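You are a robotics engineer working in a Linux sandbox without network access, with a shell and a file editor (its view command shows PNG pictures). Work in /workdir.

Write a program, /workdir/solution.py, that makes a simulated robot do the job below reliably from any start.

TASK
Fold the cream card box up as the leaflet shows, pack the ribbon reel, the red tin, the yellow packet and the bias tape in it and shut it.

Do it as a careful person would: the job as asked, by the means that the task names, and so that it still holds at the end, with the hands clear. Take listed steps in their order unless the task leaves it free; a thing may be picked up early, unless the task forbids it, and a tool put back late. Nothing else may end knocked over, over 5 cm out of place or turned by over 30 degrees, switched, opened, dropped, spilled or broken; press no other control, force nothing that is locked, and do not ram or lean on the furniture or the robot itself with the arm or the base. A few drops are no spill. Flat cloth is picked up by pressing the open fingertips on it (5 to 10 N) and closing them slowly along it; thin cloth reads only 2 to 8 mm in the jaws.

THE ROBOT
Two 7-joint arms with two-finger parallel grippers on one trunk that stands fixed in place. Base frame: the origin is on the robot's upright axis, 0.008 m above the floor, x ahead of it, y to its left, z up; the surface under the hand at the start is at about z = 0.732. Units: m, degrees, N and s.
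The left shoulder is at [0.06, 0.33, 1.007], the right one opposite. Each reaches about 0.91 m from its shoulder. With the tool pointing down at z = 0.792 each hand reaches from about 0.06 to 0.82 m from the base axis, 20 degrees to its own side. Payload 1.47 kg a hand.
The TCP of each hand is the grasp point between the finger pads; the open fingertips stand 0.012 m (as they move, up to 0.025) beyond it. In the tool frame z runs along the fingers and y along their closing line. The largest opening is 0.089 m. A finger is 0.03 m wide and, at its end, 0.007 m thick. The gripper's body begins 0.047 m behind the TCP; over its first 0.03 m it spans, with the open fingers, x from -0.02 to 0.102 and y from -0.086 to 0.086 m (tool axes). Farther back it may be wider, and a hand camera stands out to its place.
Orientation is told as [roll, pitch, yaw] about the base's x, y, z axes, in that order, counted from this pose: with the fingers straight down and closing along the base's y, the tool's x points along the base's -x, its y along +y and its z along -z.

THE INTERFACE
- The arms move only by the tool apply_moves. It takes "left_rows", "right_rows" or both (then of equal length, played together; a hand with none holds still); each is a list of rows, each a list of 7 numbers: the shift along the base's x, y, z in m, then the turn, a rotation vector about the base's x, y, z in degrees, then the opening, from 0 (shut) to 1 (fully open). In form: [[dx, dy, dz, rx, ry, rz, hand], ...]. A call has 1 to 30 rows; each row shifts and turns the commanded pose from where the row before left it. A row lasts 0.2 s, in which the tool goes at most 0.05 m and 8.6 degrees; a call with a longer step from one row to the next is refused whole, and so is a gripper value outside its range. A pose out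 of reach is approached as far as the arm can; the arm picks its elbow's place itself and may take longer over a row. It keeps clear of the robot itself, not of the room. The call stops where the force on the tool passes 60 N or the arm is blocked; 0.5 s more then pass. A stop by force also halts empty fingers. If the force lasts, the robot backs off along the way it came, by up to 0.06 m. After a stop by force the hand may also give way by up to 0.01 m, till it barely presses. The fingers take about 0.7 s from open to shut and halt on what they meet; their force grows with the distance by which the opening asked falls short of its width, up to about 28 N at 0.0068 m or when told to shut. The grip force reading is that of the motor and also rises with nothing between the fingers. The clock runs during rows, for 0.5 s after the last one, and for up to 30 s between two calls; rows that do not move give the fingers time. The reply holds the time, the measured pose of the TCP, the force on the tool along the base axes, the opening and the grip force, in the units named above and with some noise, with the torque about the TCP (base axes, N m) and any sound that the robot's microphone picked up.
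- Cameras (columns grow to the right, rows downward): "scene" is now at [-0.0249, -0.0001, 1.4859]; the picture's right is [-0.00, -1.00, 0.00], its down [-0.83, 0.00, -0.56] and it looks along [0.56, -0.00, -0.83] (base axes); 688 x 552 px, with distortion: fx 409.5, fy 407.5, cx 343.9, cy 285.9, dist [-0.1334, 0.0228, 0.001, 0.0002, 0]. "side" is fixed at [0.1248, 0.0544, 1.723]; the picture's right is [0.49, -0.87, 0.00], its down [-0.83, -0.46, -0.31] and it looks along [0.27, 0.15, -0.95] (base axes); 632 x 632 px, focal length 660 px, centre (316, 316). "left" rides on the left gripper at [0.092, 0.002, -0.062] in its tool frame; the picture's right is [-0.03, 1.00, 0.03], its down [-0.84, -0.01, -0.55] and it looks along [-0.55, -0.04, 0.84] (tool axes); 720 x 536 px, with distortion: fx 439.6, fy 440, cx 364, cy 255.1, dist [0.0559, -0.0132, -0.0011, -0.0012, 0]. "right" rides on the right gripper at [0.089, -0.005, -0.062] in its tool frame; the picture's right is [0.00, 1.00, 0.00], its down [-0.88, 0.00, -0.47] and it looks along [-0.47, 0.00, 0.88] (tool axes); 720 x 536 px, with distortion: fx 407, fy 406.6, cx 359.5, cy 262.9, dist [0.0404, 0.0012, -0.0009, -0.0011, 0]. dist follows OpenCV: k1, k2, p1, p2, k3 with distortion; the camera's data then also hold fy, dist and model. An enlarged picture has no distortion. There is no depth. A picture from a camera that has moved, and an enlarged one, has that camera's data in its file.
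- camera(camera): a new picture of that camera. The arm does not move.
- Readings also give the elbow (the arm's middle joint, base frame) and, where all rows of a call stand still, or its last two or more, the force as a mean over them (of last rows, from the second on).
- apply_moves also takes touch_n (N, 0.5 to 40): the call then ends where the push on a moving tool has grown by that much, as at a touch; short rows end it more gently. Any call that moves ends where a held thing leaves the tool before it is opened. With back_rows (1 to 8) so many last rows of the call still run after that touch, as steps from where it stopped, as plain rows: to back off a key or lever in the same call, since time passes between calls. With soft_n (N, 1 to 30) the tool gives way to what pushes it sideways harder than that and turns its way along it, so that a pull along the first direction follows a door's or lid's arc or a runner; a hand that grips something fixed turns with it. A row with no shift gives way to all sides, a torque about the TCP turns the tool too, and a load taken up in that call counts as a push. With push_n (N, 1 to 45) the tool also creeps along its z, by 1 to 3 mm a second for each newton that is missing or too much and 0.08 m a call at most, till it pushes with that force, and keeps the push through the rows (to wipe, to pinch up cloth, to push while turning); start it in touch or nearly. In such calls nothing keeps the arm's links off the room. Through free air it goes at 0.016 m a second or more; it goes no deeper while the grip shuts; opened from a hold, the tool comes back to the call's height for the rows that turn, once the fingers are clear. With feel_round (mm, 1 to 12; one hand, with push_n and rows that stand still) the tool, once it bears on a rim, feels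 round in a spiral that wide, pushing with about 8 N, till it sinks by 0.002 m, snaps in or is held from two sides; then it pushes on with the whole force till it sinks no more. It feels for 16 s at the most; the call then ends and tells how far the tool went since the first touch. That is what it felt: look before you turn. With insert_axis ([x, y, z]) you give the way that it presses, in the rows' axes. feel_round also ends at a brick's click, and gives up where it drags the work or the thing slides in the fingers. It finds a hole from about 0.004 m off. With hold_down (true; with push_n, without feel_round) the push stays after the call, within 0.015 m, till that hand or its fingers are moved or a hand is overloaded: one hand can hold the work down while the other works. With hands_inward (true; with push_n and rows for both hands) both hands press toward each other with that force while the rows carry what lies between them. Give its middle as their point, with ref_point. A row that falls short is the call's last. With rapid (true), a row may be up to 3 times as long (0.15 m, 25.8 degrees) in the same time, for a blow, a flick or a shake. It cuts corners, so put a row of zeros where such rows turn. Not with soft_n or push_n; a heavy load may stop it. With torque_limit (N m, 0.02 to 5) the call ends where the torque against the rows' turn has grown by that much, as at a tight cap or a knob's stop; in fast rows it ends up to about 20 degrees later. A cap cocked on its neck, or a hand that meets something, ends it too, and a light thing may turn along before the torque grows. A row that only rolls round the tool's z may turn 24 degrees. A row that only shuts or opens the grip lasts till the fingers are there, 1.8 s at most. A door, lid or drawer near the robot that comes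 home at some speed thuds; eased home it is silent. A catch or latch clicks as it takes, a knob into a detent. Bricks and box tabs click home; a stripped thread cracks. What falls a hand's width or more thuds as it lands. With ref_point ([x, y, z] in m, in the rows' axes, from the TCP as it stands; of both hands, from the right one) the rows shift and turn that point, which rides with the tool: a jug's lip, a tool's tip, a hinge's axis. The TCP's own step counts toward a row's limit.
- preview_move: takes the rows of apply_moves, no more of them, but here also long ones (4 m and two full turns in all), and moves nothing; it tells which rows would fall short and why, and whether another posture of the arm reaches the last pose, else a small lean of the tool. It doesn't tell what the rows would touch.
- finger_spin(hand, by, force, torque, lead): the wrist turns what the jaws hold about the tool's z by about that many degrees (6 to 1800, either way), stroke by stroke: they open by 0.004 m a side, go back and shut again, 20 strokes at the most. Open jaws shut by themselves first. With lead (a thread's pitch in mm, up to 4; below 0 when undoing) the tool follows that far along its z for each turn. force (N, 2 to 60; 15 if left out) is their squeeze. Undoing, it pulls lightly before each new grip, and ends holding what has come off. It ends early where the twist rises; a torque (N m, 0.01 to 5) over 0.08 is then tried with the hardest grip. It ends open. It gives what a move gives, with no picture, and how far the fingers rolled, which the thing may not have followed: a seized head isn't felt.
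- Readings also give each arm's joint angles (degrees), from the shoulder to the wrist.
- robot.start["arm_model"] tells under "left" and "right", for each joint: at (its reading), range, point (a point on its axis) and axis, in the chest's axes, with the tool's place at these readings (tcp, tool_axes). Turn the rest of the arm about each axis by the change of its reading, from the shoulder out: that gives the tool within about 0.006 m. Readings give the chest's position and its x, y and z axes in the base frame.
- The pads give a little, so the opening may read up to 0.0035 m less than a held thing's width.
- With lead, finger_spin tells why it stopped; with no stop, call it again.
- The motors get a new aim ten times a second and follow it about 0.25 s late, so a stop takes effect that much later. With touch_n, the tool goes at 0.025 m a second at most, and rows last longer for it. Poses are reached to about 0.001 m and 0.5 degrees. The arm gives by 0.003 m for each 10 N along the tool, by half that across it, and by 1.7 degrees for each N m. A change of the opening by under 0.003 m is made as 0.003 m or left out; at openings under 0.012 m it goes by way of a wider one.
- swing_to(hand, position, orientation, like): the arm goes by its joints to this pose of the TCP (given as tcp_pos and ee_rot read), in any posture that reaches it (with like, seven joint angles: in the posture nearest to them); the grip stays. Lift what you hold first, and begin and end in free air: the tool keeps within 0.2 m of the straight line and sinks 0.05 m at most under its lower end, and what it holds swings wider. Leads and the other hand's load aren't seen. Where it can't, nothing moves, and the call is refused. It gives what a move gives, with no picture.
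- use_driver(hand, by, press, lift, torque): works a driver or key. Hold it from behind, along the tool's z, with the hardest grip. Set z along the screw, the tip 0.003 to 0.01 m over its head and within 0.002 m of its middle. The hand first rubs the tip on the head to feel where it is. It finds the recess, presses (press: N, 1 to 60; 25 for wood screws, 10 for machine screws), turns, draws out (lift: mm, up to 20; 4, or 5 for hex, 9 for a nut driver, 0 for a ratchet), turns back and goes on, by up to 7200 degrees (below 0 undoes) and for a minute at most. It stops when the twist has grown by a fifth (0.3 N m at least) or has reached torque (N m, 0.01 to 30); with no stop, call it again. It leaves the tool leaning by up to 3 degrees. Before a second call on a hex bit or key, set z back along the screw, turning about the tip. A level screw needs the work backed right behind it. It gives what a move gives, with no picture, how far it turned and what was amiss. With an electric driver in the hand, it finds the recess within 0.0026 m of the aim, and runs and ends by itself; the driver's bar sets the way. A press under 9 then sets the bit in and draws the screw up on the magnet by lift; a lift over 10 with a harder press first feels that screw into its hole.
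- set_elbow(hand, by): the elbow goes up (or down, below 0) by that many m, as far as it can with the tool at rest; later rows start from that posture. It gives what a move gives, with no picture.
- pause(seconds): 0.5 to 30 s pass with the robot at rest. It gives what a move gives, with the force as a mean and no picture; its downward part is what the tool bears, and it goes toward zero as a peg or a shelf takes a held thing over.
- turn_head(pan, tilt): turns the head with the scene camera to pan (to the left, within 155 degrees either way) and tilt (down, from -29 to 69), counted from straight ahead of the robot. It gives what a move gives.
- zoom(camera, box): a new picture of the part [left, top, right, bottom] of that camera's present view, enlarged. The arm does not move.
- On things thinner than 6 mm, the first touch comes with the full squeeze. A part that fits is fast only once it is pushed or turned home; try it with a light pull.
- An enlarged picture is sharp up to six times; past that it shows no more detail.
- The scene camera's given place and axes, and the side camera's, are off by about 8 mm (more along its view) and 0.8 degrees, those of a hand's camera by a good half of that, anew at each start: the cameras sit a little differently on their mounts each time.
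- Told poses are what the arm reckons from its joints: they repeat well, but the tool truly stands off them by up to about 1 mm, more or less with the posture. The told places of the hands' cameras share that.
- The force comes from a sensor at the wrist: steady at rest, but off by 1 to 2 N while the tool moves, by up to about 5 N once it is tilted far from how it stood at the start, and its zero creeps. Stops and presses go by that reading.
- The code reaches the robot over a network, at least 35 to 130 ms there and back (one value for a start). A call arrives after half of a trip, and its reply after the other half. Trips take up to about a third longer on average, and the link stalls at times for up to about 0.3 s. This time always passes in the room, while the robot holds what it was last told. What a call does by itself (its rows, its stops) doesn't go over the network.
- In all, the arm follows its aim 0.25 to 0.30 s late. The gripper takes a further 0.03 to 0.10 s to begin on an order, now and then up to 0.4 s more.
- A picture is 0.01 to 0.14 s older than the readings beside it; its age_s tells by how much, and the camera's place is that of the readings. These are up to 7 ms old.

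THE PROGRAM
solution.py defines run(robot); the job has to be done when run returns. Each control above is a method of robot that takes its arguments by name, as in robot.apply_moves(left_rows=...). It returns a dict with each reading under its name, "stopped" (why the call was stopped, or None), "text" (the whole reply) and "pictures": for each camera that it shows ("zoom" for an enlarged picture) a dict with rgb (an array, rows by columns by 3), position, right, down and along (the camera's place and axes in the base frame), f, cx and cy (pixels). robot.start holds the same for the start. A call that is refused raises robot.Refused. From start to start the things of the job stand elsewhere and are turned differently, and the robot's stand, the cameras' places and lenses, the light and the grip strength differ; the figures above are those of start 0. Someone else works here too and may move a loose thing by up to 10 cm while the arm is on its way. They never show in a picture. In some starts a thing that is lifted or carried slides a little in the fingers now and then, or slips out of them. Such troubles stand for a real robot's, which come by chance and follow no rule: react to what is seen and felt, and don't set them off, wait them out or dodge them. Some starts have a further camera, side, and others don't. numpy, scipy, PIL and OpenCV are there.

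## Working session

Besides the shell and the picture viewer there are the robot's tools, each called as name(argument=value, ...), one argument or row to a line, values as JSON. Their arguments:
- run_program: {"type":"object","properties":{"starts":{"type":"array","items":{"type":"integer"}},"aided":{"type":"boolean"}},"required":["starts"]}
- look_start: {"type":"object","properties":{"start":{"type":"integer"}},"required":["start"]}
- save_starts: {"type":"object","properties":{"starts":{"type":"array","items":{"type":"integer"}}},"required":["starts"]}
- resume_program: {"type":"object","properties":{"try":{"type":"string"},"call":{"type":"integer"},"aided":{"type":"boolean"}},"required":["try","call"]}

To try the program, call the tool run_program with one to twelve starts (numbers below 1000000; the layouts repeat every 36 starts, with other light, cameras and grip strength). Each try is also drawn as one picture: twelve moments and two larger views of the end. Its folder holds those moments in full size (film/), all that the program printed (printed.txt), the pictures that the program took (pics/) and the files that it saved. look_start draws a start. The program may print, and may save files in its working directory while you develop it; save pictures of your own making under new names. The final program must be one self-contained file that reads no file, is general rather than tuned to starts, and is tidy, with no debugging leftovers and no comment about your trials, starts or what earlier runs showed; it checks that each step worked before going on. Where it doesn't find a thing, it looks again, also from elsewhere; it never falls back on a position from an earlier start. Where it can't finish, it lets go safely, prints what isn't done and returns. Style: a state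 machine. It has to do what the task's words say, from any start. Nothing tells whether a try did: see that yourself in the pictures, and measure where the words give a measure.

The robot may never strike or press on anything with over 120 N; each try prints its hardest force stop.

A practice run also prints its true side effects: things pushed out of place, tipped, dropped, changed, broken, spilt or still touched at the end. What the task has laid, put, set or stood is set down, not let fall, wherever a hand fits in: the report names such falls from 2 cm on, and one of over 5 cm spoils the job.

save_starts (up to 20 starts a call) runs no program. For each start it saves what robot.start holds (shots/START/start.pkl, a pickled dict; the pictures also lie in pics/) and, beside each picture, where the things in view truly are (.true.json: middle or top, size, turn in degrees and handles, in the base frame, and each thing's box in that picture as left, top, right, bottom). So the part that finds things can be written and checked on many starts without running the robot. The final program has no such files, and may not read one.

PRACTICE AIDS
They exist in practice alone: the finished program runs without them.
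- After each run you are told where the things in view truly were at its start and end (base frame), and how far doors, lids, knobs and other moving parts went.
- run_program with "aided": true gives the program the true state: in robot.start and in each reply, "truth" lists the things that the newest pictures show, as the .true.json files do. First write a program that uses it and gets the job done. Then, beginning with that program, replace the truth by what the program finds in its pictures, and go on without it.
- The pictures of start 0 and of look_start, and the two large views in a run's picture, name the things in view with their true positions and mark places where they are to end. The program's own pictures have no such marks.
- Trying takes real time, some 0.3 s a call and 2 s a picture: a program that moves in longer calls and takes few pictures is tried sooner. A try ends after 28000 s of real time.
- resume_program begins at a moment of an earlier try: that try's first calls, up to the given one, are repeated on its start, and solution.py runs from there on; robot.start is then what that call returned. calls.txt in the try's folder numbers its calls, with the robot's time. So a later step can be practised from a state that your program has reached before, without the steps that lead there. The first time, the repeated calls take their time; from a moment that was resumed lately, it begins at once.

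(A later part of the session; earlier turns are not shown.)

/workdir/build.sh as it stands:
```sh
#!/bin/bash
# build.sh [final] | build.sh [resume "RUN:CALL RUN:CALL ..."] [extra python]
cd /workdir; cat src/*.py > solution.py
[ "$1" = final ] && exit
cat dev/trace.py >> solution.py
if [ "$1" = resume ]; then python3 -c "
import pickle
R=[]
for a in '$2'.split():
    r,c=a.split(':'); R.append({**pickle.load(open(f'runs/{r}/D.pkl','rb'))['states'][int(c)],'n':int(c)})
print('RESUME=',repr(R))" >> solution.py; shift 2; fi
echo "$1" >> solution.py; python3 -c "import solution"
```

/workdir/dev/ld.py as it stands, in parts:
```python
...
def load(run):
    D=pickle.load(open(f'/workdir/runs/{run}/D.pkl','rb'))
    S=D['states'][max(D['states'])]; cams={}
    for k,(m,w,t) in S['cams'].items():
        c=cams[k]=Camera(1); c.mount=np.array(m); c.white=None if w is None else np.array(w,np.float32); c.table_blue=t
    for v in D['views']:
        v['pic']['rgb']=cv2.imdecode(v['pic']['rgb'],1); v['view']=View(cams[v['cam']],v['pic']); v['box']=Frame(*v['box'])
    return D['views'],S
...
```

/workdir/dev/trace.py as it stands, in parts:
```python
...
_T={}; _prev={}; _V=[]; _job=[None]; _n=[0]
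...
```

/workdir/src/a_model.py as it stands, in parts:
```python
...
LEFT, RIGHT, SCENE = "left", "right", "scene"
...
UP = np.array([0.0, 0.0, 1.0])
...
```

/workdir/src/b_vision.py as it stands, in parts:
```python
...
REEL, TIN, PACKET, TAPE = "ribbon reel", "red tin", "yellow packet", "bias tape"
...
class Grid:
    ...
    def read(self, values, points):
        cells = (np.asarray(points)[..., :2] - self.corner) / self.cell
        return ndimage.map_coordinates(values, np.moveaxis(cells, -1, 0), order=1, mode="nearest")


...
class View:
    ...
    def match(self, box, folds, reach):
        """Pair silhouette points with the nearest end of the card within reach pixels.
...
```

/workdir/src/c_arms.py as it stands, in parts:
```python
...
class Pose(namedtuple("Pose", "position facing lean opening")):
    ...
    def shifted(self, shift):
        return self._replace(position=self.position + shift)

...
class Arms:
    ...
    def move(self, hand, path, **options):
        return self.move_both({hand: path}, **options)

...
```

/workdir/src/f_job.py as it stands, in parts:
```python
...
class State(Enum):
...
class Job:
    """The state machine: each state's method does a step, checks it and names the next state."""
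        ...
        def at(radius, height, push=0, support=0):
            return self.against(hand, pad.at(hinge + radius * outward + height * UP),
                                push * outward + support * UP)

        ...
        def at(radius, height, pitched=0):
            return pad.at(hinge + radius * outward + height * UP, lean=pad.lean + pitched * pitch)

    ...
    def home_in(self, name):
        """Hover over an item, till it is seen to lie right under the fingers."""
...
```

View /workdir/m.png

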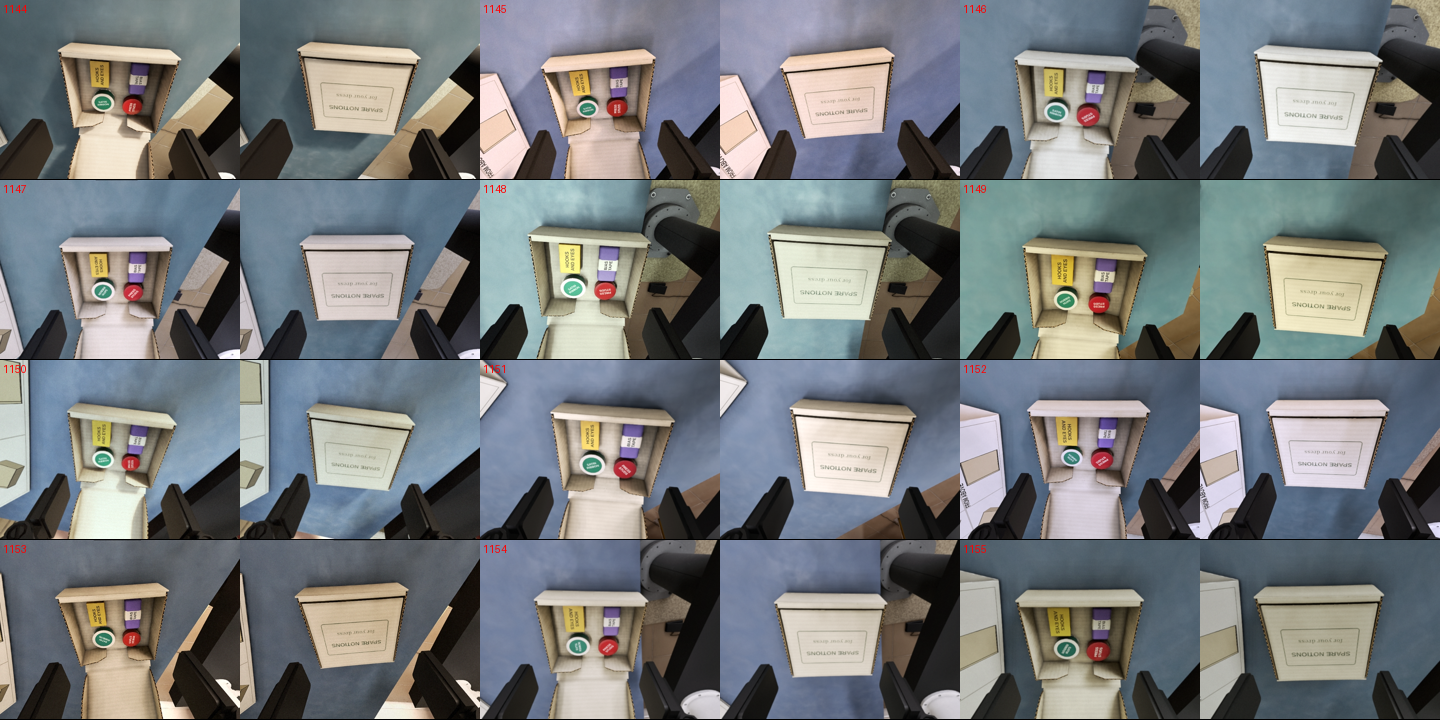

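```bash
cd /workdir && cat > solution.py <<'E'
def run(robot):
    print(robot.start["text"])
E
cat src/c_arms.py
```

```text
# ---------------------------------------------------------------- the arms

OPEN, SHUT = 88.9, 0.0
UPRIGHT = np.zeros(3)
SHOULDER = {LEFT: np.array([60.0, 330.0, 1007.0]), RIGHT: np.array([60.0, -330.0, 1007.0])}
JOINT_GIVE = np.array([1.3, 0.85, 0.7, 1.15, 2.5, 2.15, 2.0]) * 1e-6
TOOL_GIVE = 0.135
MAX_OFFSET = 35
MAX_TWIST = 158
MAX_ROWS = 30


def tip_length(opening):
    """How far the fingertips stand beyond the TCP; the fingers swing on links."""
    return np.sqrt(55 ** 2 - (opening / 2 - 9) ** 2) - 30


def wrist_twist(hand, position, facing):
    """How far the hand is turned from facing away from its shoulder."""
    return wrap(facing - bearing(position - SHOULDER[hand]))


def allowed_facing(hand, position, facing):
    """The nearest facing that the wrist can take there."""
    twist = wrist_twist(hand, position, facing)
    return facing - twist + np.clip(twist, -MAX_TWIST, MAX_TWIST)


def within_reach(hand, position, reach):
    """The position, drawn toward the shoulder if it is too far off."""
    arm = (position - SHOULDER[hand]) * (1, 1, 0)
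    return position - arm * max(0, 1 - reach / span(arm))


class Pose(namedtuple("Pose", "position facing lean opening")):
    """A TCP pose.  The hand's camera is on the side that it faces; lean is a
    level vector, in degrees, toward which the wrist leans over the fingers."""

    @classmethod
    def from_readings(cls, readings, hand):
        axes = Rotation.from_euler("xyz", readings[hand + "_ee_rot"], degrees=True).as_matrix()
        lean = heading(bearing(axes[:, 2])) * np.degrees(np.arctan2(span(axes[:, 2]), axes[2, 2]))
        facing = bearing(-axes[:, 0] @ turn(np.cross(UP, lean), 1))
        return cls(1000 * np.array(readings[hand + "_tcp_pos"]), facing, lean,
                   1000 * readings[hand + "_width"])

    @property
    def axes(self):
        return turn(np.cross(UP, self.lean), 1) @ turn(UP, self.facing) @ np.diag([1, -1, -1])

    def shifted(self, shift):
        return self._replace(position=self.position + shift)

    def no_lower_than(self, z):
        return self.shifted(UP * max(0, z - self.position[2]))


class Tip(namedtuple("Tip", "frame facing opening lean aside", defaults=(SHUT, UPRIGHT, 0.0))):
    """A spot level with the fingertips, aside along the closing line, guided in some frame."""

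    def at(self, point, **changes):
        tip = self._replace(**changes)
        pose = Pose(tip.frame.point(point), tip.frame.yaw + tip.facing,
                    tip.frame.vector(tip.lean), tip.opening)
        return pose.shifted(-pose.axes @ (0, tip.aside, tip_length(tip.opening)))

    def where(self, pose):
        return self.frame.local(pose.position + pose.axes @ (0, self.aside, tip_length(self.opening)))


class Arms:
    """Moves the hands along lists of poses and keeps track of what was last commanded."""

    def __init__(self, robot):
        self.robot, self.start = robot, robot.start
        self.readings = dict(robot.start)
        self.aim = {hand: self.pose(hand) for hand in HANDS}
        self.carrying = False
        self.clicks = 0

    def call(self, control, **arguments):
        try:
            reply = getattr(self.robot, control)(**arguments)
        except self.robot.Refused as refusal:
            raise Setback(f"{control} was refused: {refusal}") from refusal
        self.readings.update(reply)
        for hand in HANDS:
            if hand + "_mean force" in reply:
                self.readings[hand + "_force"] = reply[hand + "_mean force"]
        self.clicks += str(reply.get("heard")).count("click")
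        return reply

    def pose(self, hand):
        return Pose.from_readings(self.readings, hand)

    def force(self, hand):
        return np.array(self.readings[hand + "_force"])

    def grip(self, hand):
        return self.readings[hand + "_grasp_force"]

    def compliance(self, hand):
        """How far the hand gives way to a force, in mm/N, in the arm's present posture."""
        model = self.start["arm_model"][hand]
        turns = np.subtract(self.readings[hand + "_joint angles"], model["at"])
        frame, origin, joints = np.array(self.start["chest axes"]).T, np.zeros(3), []
        for axis, point, angle in zip(model["axis"], 1000 * np.array(model["point"]), turns):
            pivot = origin + frame @ point
            joints.append((frame @ axis, pivot))
            frame = frame @ turn(axis, angle)
            origin = pivot - frame @ point
        tcp = origin + frame @ model["tcp"] * 1000
        jacobian = np.array([np.cross(axis, tcp - pivot) for axis, pivot in joints])
        along = self.pose(hand).axes[:, 2]
        return (jacobian.T * JOINT_GIVE) @ jacobian + TOOL_GIVE * (np.eye(3) + np.outer(along, along))

    def against(self, hand, pose, force):
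        """What to command so that the hand stands at the pose while that force acts on it."""
        return pose.shifted(-self.compliance(hand) @ force)

    def bear(self, hand, force):
        """Correct the aim of a hand that presses on something, till it feels that force or slides."""
        start = self.pose(hand).position
        for _ in range(5):
            missing = force - self.force(hand)
            if np.linalg.norm(missing) < 2.5 or span(self.pose(hand).position - start) > 1.5:
                return
            goal = self.against(hand, self.aim[hand], at_most(missing, 20))
            offset = goal.position - self.pose(hand).position
            goal = goal.shifted(at_most(offset, MAX_OFFSET) - offset)
            if np.linalg.norm(goal.position - self.aim[hand].position) < 0.3:
                return
            self.move(hand, [goal], pace=5, settle=2)

    def resync(self, hand):
        self.aim[hand] = self.pose(hand)._replace(opening=self.aim[hand].opening)

    def track(self, hand, path, pace, swivel):
        """One pose for each row; turns go the way round that the wrist allows."""
        poses = [self.aim[hand]]
        for goal in path:
            start = poses[-1]
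            shift, tilt = goal.position - start.position, goal.lean - start.lean
            spin = wrap(goal.facing - start.facing)
            if abs(spin) > 30:
                twist = (wrist_twist(hand, goal.position, goal.facing)
                         - wrist_twist(hand, start.position, start.facing))
                spin = twist + wrap(spin - twist)
            rows = max(np.linalg.norm(shift) / pace, np.hypot(spin, span(tilt)) / swivel)
            for share in np.linspace(0, 1, max(1, int(np.ceil(rows - 1e-6))) + 1)[1:]:
                poses.append(Pose(start.position + share * shift, start.facing + share * spin,
                                  start.lean + share * tilt, goal.opening))
        return poses[1:]

    def rows(self, hand, poses):
        return [[*((b.position - a.position) / 1000).tolist(),
                 *Rotation.from_matrix(b.axes @ a.axes.T).as_rotvec(degrees=True).tolist(),
                 float(np.clip(b.opening / OPEN, 0, 1))]
                for a, b in zip([self.aim[hand]] + poses, poses)]

    def move_both(self, paths, pace=40, swivel=8, settle=0, **options):
        """Play the hands' paths together, then stand for some rows.  True if a touch ended it."""
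        tracks = {hand: self.track(hand, path, pace, swivel) for hand, path in paths.items()}
        count = max(map(len, tracks.values())) + settle
        tracks = {hand: track + track[-1:] * (count - len(track)) for hand, track in tracks.items()}
        rows = {hand + "_rows": self.rows(hand, track[:MAX_ROWS]) for hand, track in tracks.items()}
        reply = self.call("apply_moves", **rows, **options)
        stop = re.search(r"stopped in row (\d+)", reply["text"])
        played = min(count, int(stop[1]) if stop else MAX_ROWS)
        self.aim.update({hand: track[played - 1] for hand, track in tracks.items()})
        if reply["stopped"]:
            if self.take_stop(reply, list(paths)):
                return True
            played = min(played, count - 1)
        elif "out of reach" in reply["text"]:
            self.take_shortfall(paths)
        rest = {hand: track[played:] for hand, track in tracks.items()}
        return played < count and self.move_both(rest, pace, swivel, **options)

    def move(self, hand, path, **options):
        return self.move_both({hand: path}, **options)

    def take_stop(self, reply, moving):
        """A stop resets the commanded poses, and so also ends the other hand's press."""
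        slack = {hand: [self.aim[hand]] for hand in HANDS if hand not in moving and self.lag(hand) > 8}
        if slack:
            self.call("pause", seconds=0.5)
            slack = {hand: path for hand, path in slack.items() if self.force(hand)[2] < 12}
        for hand in moving + list(slack):
            self.resync(hand)
        touched = "as much as was asked" in reply["text"]
        if not touched and (self.carrying or "held thing left" not in reply["text"]):
            raise Setback(f"the move was stopped: {reply['stopped']}")
        if slack:
            self.move_both(slack, pace=5)
        return touched

    def take_shortfall(self, moving):
        short = [hand for hand in moving if self.lag(hand) > 15]
        for hand in moving:
            self.resync(hand)
        if short:
            raise Setback(f"the {short[0]} hand could not get there")

    def lag(self, hand):
        return np.linalg.norm(self.pose(hand).position - self.aim[hand].position)

    def rise(self, hand, z):
        self.move(hand, [self.aim[hand].no_lower_than(z)])

    def travel(self, hand, goal, z):
        """Go up to height z, across, and down to a goal in free air."""
        above = goal.no_lower_than(z)
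        self.move(hand, [self.aim[hand].no_lower_than(z)] * 2 + [above], settle=1)
        if self.lag(hand) > 1.5:
            self.resync(hand)
        if np.linalg.norm(goal.position - self.aim[hand].position) > 0.1:
            self.move(hand, [goal], pace=20)

    def stand_aside(self, hand):
        """Swing the hand beside its shoulder, out of the head's view and with the elbow up.

        A swing strays from the straight line, so a low hand first draws up and away from the work.
        """
        side, aim = np.sign(SHOULDER[hand][1]), self.aim[hand]
        aside = np.array([280, 470 * side, 1020])
        if aim.position[2] < aside[2] - 40:
            away = aim.shifted(at_most(aside - aim.position, 150)).no_lower_than(aside[2])
            with contextlib.suppress(Setback):
                self.move(hand, [aim.no_lower_than(TABLE_Z + 150), away], pace=30)
        self.call("swing_to", hand=hand, position=(aside / 1000).tolist(),
                  orientation=[0, 0, -90 * side], like=[-33, -44, 0, 145, 0, 79, 57])
        self.resync(hand)
```

resume_program(
  try="169_start1151",
  call=323,
  aided=true,
)

```text
start 1151: the program ran to its end; ended at 689 s after 0 calls; force stops 0; side effects: notion hooks broken; the hand isn't clear of notion hooks; picture: runs/170_start1151/film.png
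truly, at the start (base frame, m): cream card box middle [0.605, 0.188, 0.75], turned -12.0 degrees; ribbon reel middle [0.367, -0.092, 0.758], turned -85.0 degrees; cream card box inside top [0.605, 0.19, 0.751], turned -12.0 degrees; red tin middle [0.554, -0.087, 0.757], turned 169.0 degrees; yellow packet middle [0.549, -0.228, 0.757], turned 15.0 degrees; bias tape middle [0.388, 0.013, 0.757], turned -119.0 degrees; cream card box left side middle [0.494, 0.211, 0.75], turned to -0.0 degrees (shut 90.0, open 0.0); cream card box left back ear middle [0.515, 0.316, 0.75], turned to 0.0 degrees (shut 90.0, open 0.0); cream card box left front ear middle [0.473, 0.106, 0.75], turned to -0.0 degrees (shut 90.0, open 0.0); cream card box inner wall middle [0.571, 0.024, 0.75], turned to -0.0 degrees (shut 90.0, open 0.0); cream card box wall top middle [0.577, 0.053, 0.75], turned to -0.0 degrees (shut 90.0, open 0.0); cream card box back wall middle [0.626, 0.294, 0.75], turned to -0.0 degrees (shut 90.0, open 0.0); cream card box left lid wing middle [0.547, 0.419, 0.75], turned to 0.0 degrees (shut 90.0, open 0.0); cream card box front wall middle [0.583, 0.082, 0.75], turned to -0.0 degrees (shut 90.0, open 0.0); cream card box right front ear middle [0.694, 0.06, 0.75], turned to -0.0 degrees (shut 90.0, open 0.0); cream card box lid middle [0.647, 0.395, 0.75], turned to -0.0 degrees (shut 90.0, open 0.0)
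truly, at the end (base frame, m): cream card box middle [0.501, -0.016, 0.75], turned 4.0 degrees; ribbon reel middle [0.532, 0.02, 0.761], turned -155.0 degrees; cream card box inside top [0.501, -0.014, 0.751], turned 4.0 degrees; red tin middle [0.464, 0.02, 0.76], turned 142.0 degrees; yellow packet middle [0.549, -0.228, 0.757], turned 15.0 degrees; bias tape middle [0.341, -0.191, 0.757], turned -64.0 degrees; cream card box front wall middle [0.507, -0.098, 0.777], turned to 89.5 degrees (shut 90.0, open 0.0); cream card box right front ear middle [0.564, -0.09, 0.777], turned to 89.6 degrees (shut 90.0, open 0.0); cream card box wall top middle [0.507, -0.094, 0.803], turned to 86.9 degrees (shut 90.0, open 0.0); cream card box inner wall middle [0.507, -0.09, 0.777], turned to 92.3 degrees (shut 90.0, open 0.0); cream card box left front ear middle [0.45, -0.098, 0.777], turned to 89.6 degrees (shut 90.0, open 0.0); cream card box right side middle [0.588, -0.01, 0.777], turned to 89.2 degrees (shut 90.0, open 0.0); cream card box left side middle [0.415, -0.022, 0.777], turned to 89.2 degrees (shut 90.0, open 0.0); cream card box right back ear middle [0.553, 0.066, 0.777], turned to 91.4 degrees (shut 90.0, open 0.0); cream card box left back ear middle [0.438, 0.054, 0.777], turned to 98.3 degrees (shut 90.0, open 0.0); cream card box back wall middle [0.494, 0.086, 0.767], turned to 40.2 degrees (shut 90.0, open 0.0)
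truly, parts that move: cream card box left side turns from 90 (shut) to 0 (open) degrees: -0 at the start, -0 to 146.8 on the way, 89.2 at the end; cream card box left back ear turns from 90 (shut) to 0 (open) degrees: 0 at the start, -27.9 to 172 on the way, 98.3 at the end; cream card box left front ear turns from 90 (shut) to 0 (open) degrees: -0 at the start, -27.9 to 172 on the way, 89.6 at the end; cream card box inner wall turns from 90 (shut) to 0 (open) degrees: -0 at the start, -0 to 108.1 on the way, 92.3 at the end; cream card box wall top turns from 90 (shut) to 0 (open) degrees: -0 at the start, -0 to 90 on the way, 86.9 at the end; cream card box back wall turns from 90 (shut) to 0 (open) degrees: -0 at the start, -0.1 to 40.6 on the way, 40.2 at the end; cream card box left lid wing turns from 90 (shut) to 0 (open) degrees: 0 at the start, 0 to 154.8 on the way, 91.9 at the end; cream card box front wall turns from 90 (shut) to 0 (open) degrees: -0 at the start, -0 to 90.5 on the way, 89.5 at the end
time_s: 689.2
left_tcp_pos: [0.2809, 0.47, 1.02]
left_ee_rot: [0.1, 0.1, -90.1]
left_force: [-0.7, -0.1, 0.1]
left_mean force: [-0.75, -0.07, 0.1]
left_torque: [0.01, -0.09, 0.02]
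left_width: 0.0
left_grasp_force: 22.7
left_joint angles: [-33.0, -44.1, 0.5, 144.7, 0.3, 79.2, 57.2]
left_elbow: [-0.0792, 0.239, 1.2541]
right_tcp_pos: [0.5492, -0.2282, 0.7761]
right_ee_rot: [-0.1, 0.0, -164.6]
right_force: [0.6, -0.1, -0.2]
right_mean force: [0.57, -0.16, -0.02]
right_torque: [0.01, 0.06, -0.01]
right_width: 0.0343
right_grasp_force: 0.1
right_joint angles: [-20.5, 27.1, 32.9, 120.9, -23.3, 38.2, 12.7]
right_elbow: [0.2321, -0.364, 1.248]
right joints allow a turn about the tool's z of: [220.0, -210.0]
chest position: [-0.0, -0.0001, 1.007]
chest axes: [[1.0, 0.0, 0.0], [0.0, 1.0, 0.0], [0.0, 0.0, 1.0]]
head pan, tilt: [-0.2, 55.6]
heard: crack
stopped in row 7 (right hand): the held thing left the tool; the commanded pose is now the measured one
```

save_starts(
  starts=[1151],
)

```text
shots/1151: start.pkl, pics/000_scene.true.json, pics/000_right.true.json, pics/000_left.true.json, pics/000_side.true.json
```

```bash
cd /workdir && cp bak/final_v7.py solution.py; python3 - <<'E'
import glob,re,collections
import numpy as np
res=collections.defaultdict(list)
for f in sorted(glob.glob('runs/1[0-6]*/log.txt')):
    L=open(f).read().split('\n')
    for i,l in enumerate(L):
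        m=re.match(r'\d+ (pick|take):\d+ +r\(.*?\) w([\d.]+) F\(.*?\) g([\d.]+)',l)
        if m:
            res['flat' if float(m[2])<38.5 else 'round'].append((float(m[3]),float(m[2]),f.split('/')[1]))
for k,v in res.items():
    g=np.array([x[0] for x in v]); print(k,len(v),np.percentile(g,[0,5,25,50,75,95,100]))
print(sorted(res['flat'])[-25:])
E
grep -n "def measure_item\|def fit_item\|ITEM_HEIGHT\|SIZES\|width" src/a_model.py src/b_vision.py src/e_eyes.py | head -40
```

```text
round 190 [ 1.2    3.745 16.4   17.15  17.8   19.955 27.6  ]
flat 181 [ 1.3  3.9  6.   7.9 10.3 14.2 17.9]
[(12.0, 34.8, '164_start1111'), (12.0, 36.4, '114_start212'), (12.1, 32.8, '108_start218'), (12.2, 32.8, '108_start219'), (12.4, 32.9, '113_start232'), (12.5, 34.3, '164_start1111'), (12.7, 31.6, '108_start220'), (12.8, 34.8, '164_start1111'), (12.8, 36.4, '113_start224'), (13.1, 35.6, '108_start213'), (13.2, 33.2, '112_start202'), (13.2, 35.1, '102_start200'), (13.6, 31.9, '113_start225'), (13.9, 35.1, '108_start221'), (14.1, 32.9, '163_start1118'), (14.2, 36.8, '113_start222'), (14.5, 31.6, '167_start1131'), (14.6, 32.4, '113_start230'), (15.0, 35.2, '113_start226'), (15.6, 34.3, '164_start1111'), (17.3, 31.6, '108_start220'), (17.3, 34.4, '122_start1045'), (17.4, 34.0, '135_start1045'), (17.6, 34.0, '122_start1045'), (17.9, 34.4, '135_start1045')]
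src/b_vision.py:10:ITEM_HEIGHT = 18.0
src/b_vision.py:14:class Item(namedtuple("Item", "name centre length width yaw")):
src/b_vision.py:18:        return np.allclose((self.length, self.width), USUAL_SIZE[self.name], rtol=0.1, atol=7)
src/b_vision.py:24:        return np.maximum(local[..., 0] - self.length / 2, local[..., 1] - self.width / 2)
src/b_vision.py:269:    score = view.likeness(name, view.project(grid.points(z + ITEM_HEIGHT))) * allowed
src/b_vision.py:287:        ray = grid.points(z + ITEM_HEIGHT)[mask].mean(0) - view.eye
src/b_vision.py:305:    foot = eye[:2] + (shape - eye[:2]) * (eye[2] - z - 2) / (eye[2] - z - ITEM_HEIGHT)
src/b_vision.py:310:    width, length = np.sort(size) + grid.cell
src/b_vision.py:311:    return Item(name, np.array([*centre, z]), length, width, yaw + 90 * (size[1] > size[0]))
src/e_eyes.py:102:                    self.items[name] = item._replace(length=USUAL_SIZE[name][0], width=USUAL_SIZE[name][1])
src/e_eyes.py:150:    def measure_items(self, view):
src/e_eyes.py:156:            if item and item.whole and view.shows(item.centre + UP * ITEM_HEIGHT, item.length / 2 + 4):
```

```bash
cd /workdir && python3 - <<'E'
import json,glob,pickle,re,collections
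import numpy as np
for f in glob.glob('shots/1151/pics/*.true.json'):
    t=json.load(open(f)); t=t if isinstance(t,list) else t['things']
    for x in t:
        if x['name'] in('yellow packet','bias tape'): print(f,x['name'],x.get('size'))
E
sed -n 8,28p src/b_vision.py; sed -n 262,315p src/b_vision.py; sed -n 148,175p src/e_eyes.py; grep -n "class Grasp" -A75 src/d_plan.py
```

```text
shots/1151/pics/000_side.true.json yellow packet [0.058, 0.037, 0.017]
shots/1151/pics/000_side.true.json bias tape [0.075, 0.036, 0.017]
shots/1151/pics/000_scene.true.json yellow packet [0.058, 0.037, 0.017]
shots/1151/pics/000_scene.true.json bias tape [0.075, 0.036, 0.017]
shots/1151/pics/000_right.true.json yellow packet [0.058, 0.037, 0.017]
shots/1151/pics/000_right.true.json bias tape [0.075, 0.036, 0.017]
shots/1151/pics/000_left.true.json yellow packet [0.058, 0.037, 0.017]
shots/1151/pics/000_left.true.json bias tape [0.075, 0.036, 0.017]
USUAL_SIZE = {REEL: (51, 51), TIN: (45, 45), PACKET: (57, 37), TAPE: (69, 34)}
PRINT_GAP = {REEL: 4, TIN: 12, PACKET: 12, TAPE: 40}
ITEM_HEIGHT = 18.0
REEL_LABEL = 0.75


class Item(namedtuple("Item", "name centre length width yaw")):
    @property
    def whole(self):
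        """Whether the size seen is that of the whole item."""
        return np.allclose((self.length, self.width), USUAL_SIZE[self.name], rtol=0.1, atol=7)

    def distance(self, points):
        local = abs(Frame(*self.centre, self.yaw).local(points))
        if self.name in ROUND:
            return span(local) - self.length / 2
        return np.maximum(local[..., 0] - self.length / 2, local[..., 1] - self.width / 2)


class Grid:
    """A level raster: rows run along the base's x, columns along its y."""

    result = least_squares(misfit, np.zeros(3 + 6 * len(cameras)))
    return box.nudged(result.x), 3 * np.sqrt(np.mean(misfit(result.x) ** 2))


def find_patch(view, name, z, grid, allowed):
    """The cells that an item's colour covers, level with its top if it rests at height z, or None."""
    score = view.likeness(name, view.project(grid.points(z + ITEM_HEIGHT))) * allowed
    smooth = ndimage.gaussian_filter(score, (9 if name == REEL else 5) / grid.cell)
    mask = ndimage.binary_opening(score > np.clip(0.4 * smooth.max(), 0.15, 0.35))
    peak = np.unravel_index((smooth * mask).argmax(), smooth.shape)
    groups, _ = ndimage.label(grid.distance(mask) <= PRINT_GAP[name] / 2)
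    patches, _ = ndimage.label(mask & (groups == groups[peak]))
    areas = np.bincount(patches.ravel(), patches.ravel() > 0)
    mask = areas[patches] > (0 if name in ROUND else 0.2 * areas.max())
    return mask if smooth[peak] >= 0.16 and 150 < mask.sum() * grid.cell ** 2 < 6000 else None


def find_middle(views, name, z, grid, allowed):
    """Where the lines of sight to an item cross, however it stands, or None."""
    across = []
    for view in views:
        mask = find_patch(view, name, z, grid, allowed)
        if mask is None:
            return None
        ray = grid.points(z + ITEM_HEIGHT)[mask].mean(0) - view.eye
        across.append(np.eye(3) - np.outer(ray, ray) / (ray @ ray))
    return np.linalg.solve(sum(across), sum(plane @ view.eye for plane, view in zip(across, views)))


def find_item(view, name, z, grid, allowed):
    """The footprint of an item that lies flat at height z, found by its colour, or None."""
    mask = find_patch(view, name, z, grid, allowed)
    if mask is None:
        return None
    shape, eye = grid.hull(mask), view.eye
    if name in ROUND:
        # Only the far and lateral edges are those of the top: the near one may be the side's.
        sight = Frame(*eye[:2], z, bearing(shape.mean(0) - eye[:2]))
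        along, across, _ = sight.local(np.c_[shape, np.full(len(shape), z)]).T
        centre = sight.point((along.max() - np.ptp(across) / 2, across.min() + np.ptp(across) / 2, 0))
        diameter = (np.ptp(across) + grid.cell) / (REEL_LABEL if name == REEL else 1)
        return Item(name, centre, diameter, diameter, 0)
    foot = eye[:2] + (shape - eye[:2]) * (eye[2] - z - 2) / (eye[2] - z - ITEM_HEIGHT)
    area, shape = cv2.intersectConvexConvex(shape, foot.astype(np.float32))
    if area <= 0:
        return None
    centre, size, yaw = cv2.minAreaRect(shape)
    width, length = np.sort(size) + grid.cell
    return Item(name, np.array([*centre, z]), length, width, yaw + 90 * (size[1] > size[0]))


def distance_from_blank(box):
    return WORKSPACE.distance(WORKSPACE.fill([box.point(folded_outline(name, {})) for name in PANELS]))
        return outside([(85, -80, 80)], self.box, item.centre) == 0

    def measure_items(self, view):
        """Update the items that show whole near where they were; give their names."""
        seen = []
        for name, known in self.items.items():
            grid = Grid(known.centre, 150, 1)
            item = find_item(view, name, self.box.z + CARD * self.in_box(known), grid, self.on_table(grid))
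            if item and item.whole and view.shows(item.centre + UP * ITEM_HEIGHT, item.length / 2 + 4):
                self.items[name] = item
                seen.append(name)
        return seen

    def middle_of(self, name):
        """An item's middle in the box frame, as the head and the right hand see it together, or None."""
        scene = self.overview()
        self.spot_items(scene, [name])
        centre = self.items[name].centre
        views = [scene, self.view_from(RIGHT, centre + 190 * UP, self.box.yaw + FACING[RIGHT])]
        grid = Grid(centre, 100, 1)
        middle = find_middle(views, name, self.box.z, grid, self.on_table(grid))
        return None if middle is None else self.box.local(middle)

    def others(self, name):
        return [item for item in self.items.values() if item.name != name]

    def note_obstacle(self, spot):
        """Keep later parking spots half a hand's radius off this one."""
85:class Grasp(namedtuple("Grasp", "facing pitch width opening height", defaults=(4,))):
86-    def at(self, centre):
87-        """The right hand's pose, with its fingers round an item that stands there."""
88-        tip = Tip(Frame(*centre, self.facing), 0, self.width, self.pitch * heading(0))
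89-        return tip.at((0, 0, self.height + 15 * abs(sin(self.pitch))))._replace(opening=self.opening)
90-
91-
92-def choose_grasp(item, others, room, from_obstacles, walls, shunned, former):
93-    """How to take an item so that the fingers and the hand's body have space.
94-
95-    walls gives the distance from the box, which the fingers' wide upper links
96-    have to clear too.  shunned lists facings that did not work.  A former
97-    grasp is kept, unless another is much better.
98-    """
99-    if item.name in ROUND:
100-        options = [(facing, item.width) for facing in range(0, 360, 15)]
101-    else:
102-        options = [(item.yaw + quarter, item.length if quarter % 180 else item.width)
103-                   for quarter in range(0, 360, 90)]
104-    excess = max(0, span(item.centre - SHOULDER[RIGHT]) - UPRIGHT_REACH)
105-    ranked = []
106-    for facing, width in options:
107-        twist = wrist_twist(RIGHT, item.centre, facing)
108-        pitch = -min(35, excess / 3.5 / cos(twist)) if abs(twist) < 60 and excess > 15 else 0
109-        short = max(0, excess - 15 + 3.5 * pitch * cos(twist))
110-        change = min(20, abs(wrap(facing - former.facing))) if former else 0
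111-        hand = Frame(*item.centre, facing)
112-        body = WORKSPACE.read(from_obstacles, hand.point([(105, 0, 0), (0, 80, 0), (0, -80, 0)])).min()
113-        for gap in (12, 8, 5):
114-            opening = min(OPEN, width + 2 * gap)
115-            fingers, links = (hand.point([(x, side * (opening / 2 + y), 0) for x in (-15, 0, 15)
116-                                          for y in depths for side in (1, -1)])
117-                              for depths in ((0, 13), (0, 10, 20, 30)))
118-            space = min([walls(links).min()] + [other.distance(fingers).min() for other in others])
119-            cost = (30 * max(0, 5 - space) + 30 * max(0, 5 - walls(fingers).min()) + 10 * max(0, -25 - body)
120-                    + 10 * short + 10 * max(0, abs(twist) - MAX_TWIST) + 5 * change
121-                    + 200 * sum(abs(wrap(facing - tried)) < 20 for tried in shunned)
122-                    + 2 * max(0, -25 - WORKSPACE.read(room, hand.point([(110, 0, 0)]))[0])
123-                    + 3 * (width - opening) + 100 * (width > item.width) + 0.1 * abs(twist + 90))
124-            ranked.append((cost, Grasp(facing, pitch, width, opening)))
125-    return min(ranked)[1]
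```

```bash
cd /workdir && grep -n "items\| take\| pick\| carry" runs/167_start1131/log.txt | cut -c1-200 | tail -40
```

```text
65:49 carry_blank:1534  l(-124.0,92.3,4.7) w88.8 F(-0.5,6.2,0.3) r(-82.8,-148.7,-0.8) w88.8 F(0.6,-6.5,1.0) EBl=2.2 box(-1.9,0.2,0.9,0.0)
66:50 carry_blank:1539  l(-127.4,41.7,3.6) w88.8 F(-1.8,5.8,0.2) r(-37.8,-185.3,-0.4) w88.8 F(1.0,-5.2,1.6) EBl=1.4 box(12.0,-22.9,11.9,0.0)
67:51 carry_blank:1539  l(-132.4,38.8,2.8) w88.8 F(-1.7,5.7,0.2) r(-41.8,-187.4,-0.2) w88.8 F(0.7,-5.2,1.9) EBl=0.6 box(6.5,-25.2,12.9,0.0)
68:52 carry_blank:1539  l(-138.6,37.7,3.2) w88.8 F(-1.5,4.7,0.1) r(-47.9,-188.5,-0.3) w88.8 F(1.3,-4.6,0.5) box(1.1,-27.0,11.9,0.0)
69:53 carry_blank:1539  l(-128.0,83.0,2.9) w88.8 F(-0.5,5.1,0.3) r(-77.6,-155.2,-0.1) w88.8 F(0.9,-4.9,0.9) box(-1.4,-4.6,2.0,0.0)
70:54 carry_blank:1541  l(-124.1,96.3,15.1) w88.8 F(0.2,0.1,0.2) r(-82.4,-153.6,10.2) w88.8 F(-0.1,0.2,-0.5) EBl=1.2 box(-1.0,-0.3,0.0,0.0)
129:104 take_stop:671 pause l(86.9,49.1,21.2) w12.4 F(0.0,0.7,0.1) r(-1.1,-31.1,7.6) w0.0 F(-2.0,0.1,1.2)
130:105 take_stop:679  r(-1.1,-31.0,7.0) w0.0 F(-0.3,-0.5,37.2) Sr=85.0 EBr=171.1
210:172 take_stop:671 pause l(0.2,43.6,8.1) w0.0 F(1.0,0.6,2.5) r(30.7,-66.6,29.0) w88.8 F(-2.0,0.5,2.0) box(-0.7,-3.8,0.3,0.0)
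211:173 take_stop:679  l(0.2,43.5,7.2) w0.0 F(2.1,-4.4,37.1)
336:  # items  packet(-181,16|59x38 e4) tape(-146,-70|62x30 e3)
340:  # items  reel(-8,-149|48x48 e4) tin(-88,-158|44x44 e3)
344:  # items  reel(-8,-149|48x48 e4) tin(-88,-158|44x44 e3) tape(-147,-69|61x28 e4)
345:285 take:1587  r(-7.5,-148.7,9.7) w71.6 F(-0.2,-0.5,0.1)
346:286 take:1592  r(-7.4,-148.6,4.8) w46.8 F(-0.6,-0.6,1.2) g17.5
347:287 carry:1610  r(30.2,34.5,76.2) w46.8 F(-0.4,-0.5,0.0) g15.2
348:288 carry:1613  r(29.7,34.8,7.1) w46.8 F(-0.4,-0.5,1.1) g15.3 box(-0.9,-1.9,-0.6,0.0) !touch
355:  # items  reel(33,35|48x48 e5) packet(-181,16|59x38 e4) tape(-146,-70|62x30 e4)
359:  # items  tin(-88,-159|44x44 e4) packet(-180,19|60x38 e7) tape(-146,-70|62x27 e4)
363:  # items  tin(-88,-159|43x43 e4)
364:299 take:1587  r(-87.1,-158.8,8.7) w68.0 F(-0.5,-0.1,0.6)
365:300 take:1592  r(-87.3,-159.0,3.9) w42.4 F(-0.7,-0.3,0.6) g18.1
366:301 carry:1610  r(-34.5,38.5,75.9) w42.4 F(-0.6,-0.5,0.0) g18.4
367:302 carry:1613  r(-34.0,38.4,6.4) w42.4 F(-0.6,-0.5,0.5) g17.9 !touch
374:  # items  reel(32,35|48x48 e5) tin(-32,43|44x44 e6) packet(-181,17|59x38 e4) tape(-147,-71|62x31 e3)
378:  # items  tin(-44,34|41x41 e11) packet(-181,14|59x40 e2)
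382:  # items  packet(-180,14|59x39 e2)
383:313 take:1587  r(-180.9,14.0,7.7) w64.0 F(-0.5,-0.3,0.2)
384:314 take:1592  r(-180.9,13.8,3.4) w37.6 F(-0.4,-0.5,0.4) g6.0
385:315 carry:1610  r(36.1,-30.1,75.0) w37.6 F(-0.3,-0.6,0.1) g6.0
386:316 carry:1613  r(36.3,-30.4,5.6) w37.6 F(-0.4,-0.4,1.0) g6.5 !touch
393:  # items  reel(33,36|48x48 e6) tin(-32,43|44x44 e7) packet(39,-28|57x39 e5) tape(-147,-70|63x30 e4)
397:  # items  tape(-151,-69|62x32 e6)
401:  # items  tape(-150,-69|61x31 e5)
402:327 take:1587  r(-149.0,-69.4,6.5) w56.0 F(-0.4,-0.5,0.0)
403:328 take:1592  r(-148.9,-69.4,3.7) w31.6 F(-0.4,-0.5,0.2) g14.5
404:329 carry:1610  r(-38.5,-26.4,75.2) w31.6 F(-0.6,-0.4,0.1) g15.2
405:330 carry:1613  r(-38.0,-26.4,5.9) w31.6 F(-0.6,-0.4,0.8) g14.9 !touch
412:  # items  reel(33,35|49x49 e4) tin(-32,43|43x43 e6) packet(39,-29|57x38 e5) tape(-36,-25|62x32 e3)
438:  # items 
```

```bash
cd /workdir && cat > solution.py <<'E'
import numpy as np
def run(robot):
    print(robot.start["right_width"], robot.start["right_tcp_pos"], robot.start["right_ee_rot"])
    for t in robot.start.get("truth") or []:
        if 'packet' in t['name']: print(t)
    for o in np.arange(39, 30, -0.5):
        r = robot.apply_moves(right_rows=[[0,0,0,0,0,0,(o+s)/88.9] for s in (4,4,4,0,0,0,0)])
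        print(o, r["right_width"], r["right_grasp_force"], r["right_force"], r.get("heard"), r["stopped"])
        if "crack" in str(r.get("heard")): break
E
```

```text
(no output)
```

resume_program(
  try="169_start1151",
  call=322,
  aided=true,
)

```text
start 1151: the program ran to its end; ended at 709 s after 10 calls; force stops 0; side effects: notion hooks broken; the hand isn't clear of notion hooks; picture: runs/172_start1151/film.png
truly, at the start (base frame, m): cream card box middle [0.605, 0.188, 0.75], turned -12.0 degrees; ribbon reel middle [0.367, -0.092, 0.758], turned -85.0 degrees; cream card box inside top [0.605, 0.19, 0.751], turned -12.0 degrees; red tin middle [0.554, -0.087, 0.757], turned 169.0 degrees; yellow packet middle [0.549, -0.228, 0.757], turned 15.0 degrees; bias tape middle [0.388, 0.013, 0.757], turned -119.0 degrees; cream card box left side middle [0.494, 0.211, 0.75], turned to -0.0 degrees (shut 90.0, open 0.0); cream card box left back ear middle [0.515, 0.316, 0.75], turned to 0.0 degrees (shut 90.0, open 0.0); cream card box left front ear middle [0.473, 0.106, 0.75], turned to -0.0 degrees (shut 90.0, open 0.0); cream card box inner wall middle [0.571, 0.024, 0.75], turned to -0.0 degrees (shut 90.0, open 0.0); cream card box wall top middle [0.577, 0.053, 0.75], turned to -0.0 degrees (shut 90.0, open 0.0); cream card box back wall middle [0.626, 0.294, 0.75], turned to -0.0 degrees (shut 90.0, open 0.0); cream card box left lid wing middle [0.547, 0.419, 0.75], turned to 0.0 degrees (shut 90.0, open 0.0); cream card box front wall middle [0.583, 0.082, 0.75], turned to -0.0 degrees (shut 90.0, open 0.0); cream card box right front ear middle [0.694, 0.06, 0.75], turned to -0.0 degrees (shut 90.0, open 0.0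); cream card box lid middle [0.647, 0.395, 0.75], turned to -0.0 degrees (shut 90.0, open 0.0)
truly, at the end (base frame, m): cream card box middle [0.501, -0.016, 0.75], turned 4.0 degrees; ribbon reel middle [0.532, 0.02, 0.761], turned -155.0 degrees; cream card box inside top [0.501, -0.014, 0.751], turned 4.0 degrees; red tin middle [0.464, 0.02, 0.76], turned 142.0 degrees; yellow packet middle [0.55, -0.228, 0.757], turned 15.0 degrees; bias tape middle [0.341, -0.191, 0.757], turned -64.0 degrees; cream card box front wall middle [0.507, -0.098, 0.777], turned to 89.5 degrees (shut 90.0, open 0.0); cream card box right front ear middle [0.564, -0.09, 0.777], turned to 89.6 degrees (shut 90.0, open 0.0); cream card box wall top middle [0.507, -0.094, 0.803], turned to 86.9 degrees (shut 90.0, open 0.0); cream card box inner wall middle [0.507, -0.09, 0.777], turned to 92.3 degrees (shut 90.0, open 0.0); cream card box left front ear middle [0.45, -0.098, 0.777], turned to 89.6 degrees (shut 90.0, open 0.0); cream card box right side middle [0.588, -0.01, 0.777], turned to 89.2 degrees (shut 90.0, open 0.0); cream card box left side middle [0.415, -0.022, 0.777], turned to 89.2 degrees (shut 90.0, open 0.0); cream card box right back ear middle [0.553, 0.066, 0.777], turned to 91.4 degrees (shut 90.0, open 0.0); cream card box left back ear middle [0.438, 0.054, 0.777], turned to 98.3 degrees (shut 90.0, open 0.0); cream card box back wall middle [0.494, 0.086, 0.767], turned to 40.2 degrees (shut 90.0, open 0.0)
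truly, parts that move: cream card box left side turns from 90 (shut) to 0 (open) degrees: -0 at the start, -0 to 146.8 on the way, 89.2 at the end; cream card box left back ear turns from 90 (shut) to 0 (open) degrees: 0 at the start, -27.9 to 172 on the way, 98.3 at the end; cream card box left front ear turns from 90 (shut) to 0 (open) degrees: -0 at the start, -27.9 to 172 on the way, 89.6 at the end; cream card box inner wall turns from 90 (shut) to 0 (open) degrees: -0 at the start, -0 to 108.1 on the way, 92.3 at the end; cream card box wall top turns from 90 (shut) to 0 (open) degrees: -0 at the start, -0 to 90 on the way, 86.9 at the end; cream card box back wall turns from 90 (shut) to 0 (open) degrees: -0 at the start, -0.1 to 40.6 on the way, 40.2 at the end; cream card box left lid wing turns from 90 (shut) to 0 (open) degrees: 0 at the start, 0 to 154.8 on the way, 91.9 at the end; cream card box front wall turns from 90 (shut) to 0 (open) degrees: -0 at the start, -0 to 90.5 on the way, 89.5 at the end
0.0627 [0.549, -0.2279, 0.776] [-0.1, 0.0, -164.6]
{'name': 'yellow packet', 'centre': [0.549, -0.228, 0.757], 'size': [0.058, 0.037, 0.017], 'yaw': 15.0, 'tilt': 0, 'foot_top_z': [0.748, 0.766]}
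39.0 0.0387 0.0 [0.5, -0.2, 0.0] None None
38.5 0.0387 0.1 [0.5, -0.1, -0.3] None None
38.0 0.0381 0.1 [0.6, -0.2, 0.0] None None
37.5 0.0381 0.1 [0.5, -0.2, 0.0] None None
37.0 0.0372 0.3 [0.5, -0.1, 0.0] None None
36.5 0.0367 2.0 [0.6, 0.0, -0.1] None None
36.0 0.0367 2.8 [0.5, -0.1, 0.0] None None
35.5 0.0367 2.9 [0.6, 0.0, 0.1] None None
35.0 0.0361 2.8 [0.5, -0.2, -0.2] None None
34.5 0.0343 0.1 [0.6, -0.1, -0.1] crack stopped in row 7 (right hand): the held thing left the tool; the commanded pose is now the measured one
```

```bash
cd /workdir && cat > dev/crush.py <<'E'
def _crush(self):
    for name in (PACKET, TAPE):
        grasp = self.home_in(name)
        low = grasp.at(self.bench.items[name].centre)
        self.arms.move(RIGHT, [low], pace=5, touch_n=7)
        w = 1000*min(_T[name]['size'][:2]) if abs(grasp.width-self.bench.items[name].width)<1 else 1000*max(_T[name]['size'][:2])
        o_ = 'CR %s true %.0f seen %.1f:'%(name, w, grasp.width)
        for o in np.arange(w, w-9, -0.6):
            r = self.arms.robot.apply_moves(right_rows=[[0,0,0,0,0,0,(o+s)/88.9] for s in (4,4,4,0,0,0,0)])
            o_ += ' %.1f|%.1f|%.1f'%(w-o, w-1000*r["right_width"], r["right_grasp_force"])
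            if "crack" in str(r.get("heard")): o_ += ' CRACK'; break
        print(o_)
        self.arms.move(RIGHT, [low], settle=3); self.arms.move(RIGHT, [low.shifted(100*UP)])
    return State.DONE
Job.place_blank=_crush
E
./build.sh "$(cat dev/crush.py)"
```

```text
(no output)
```

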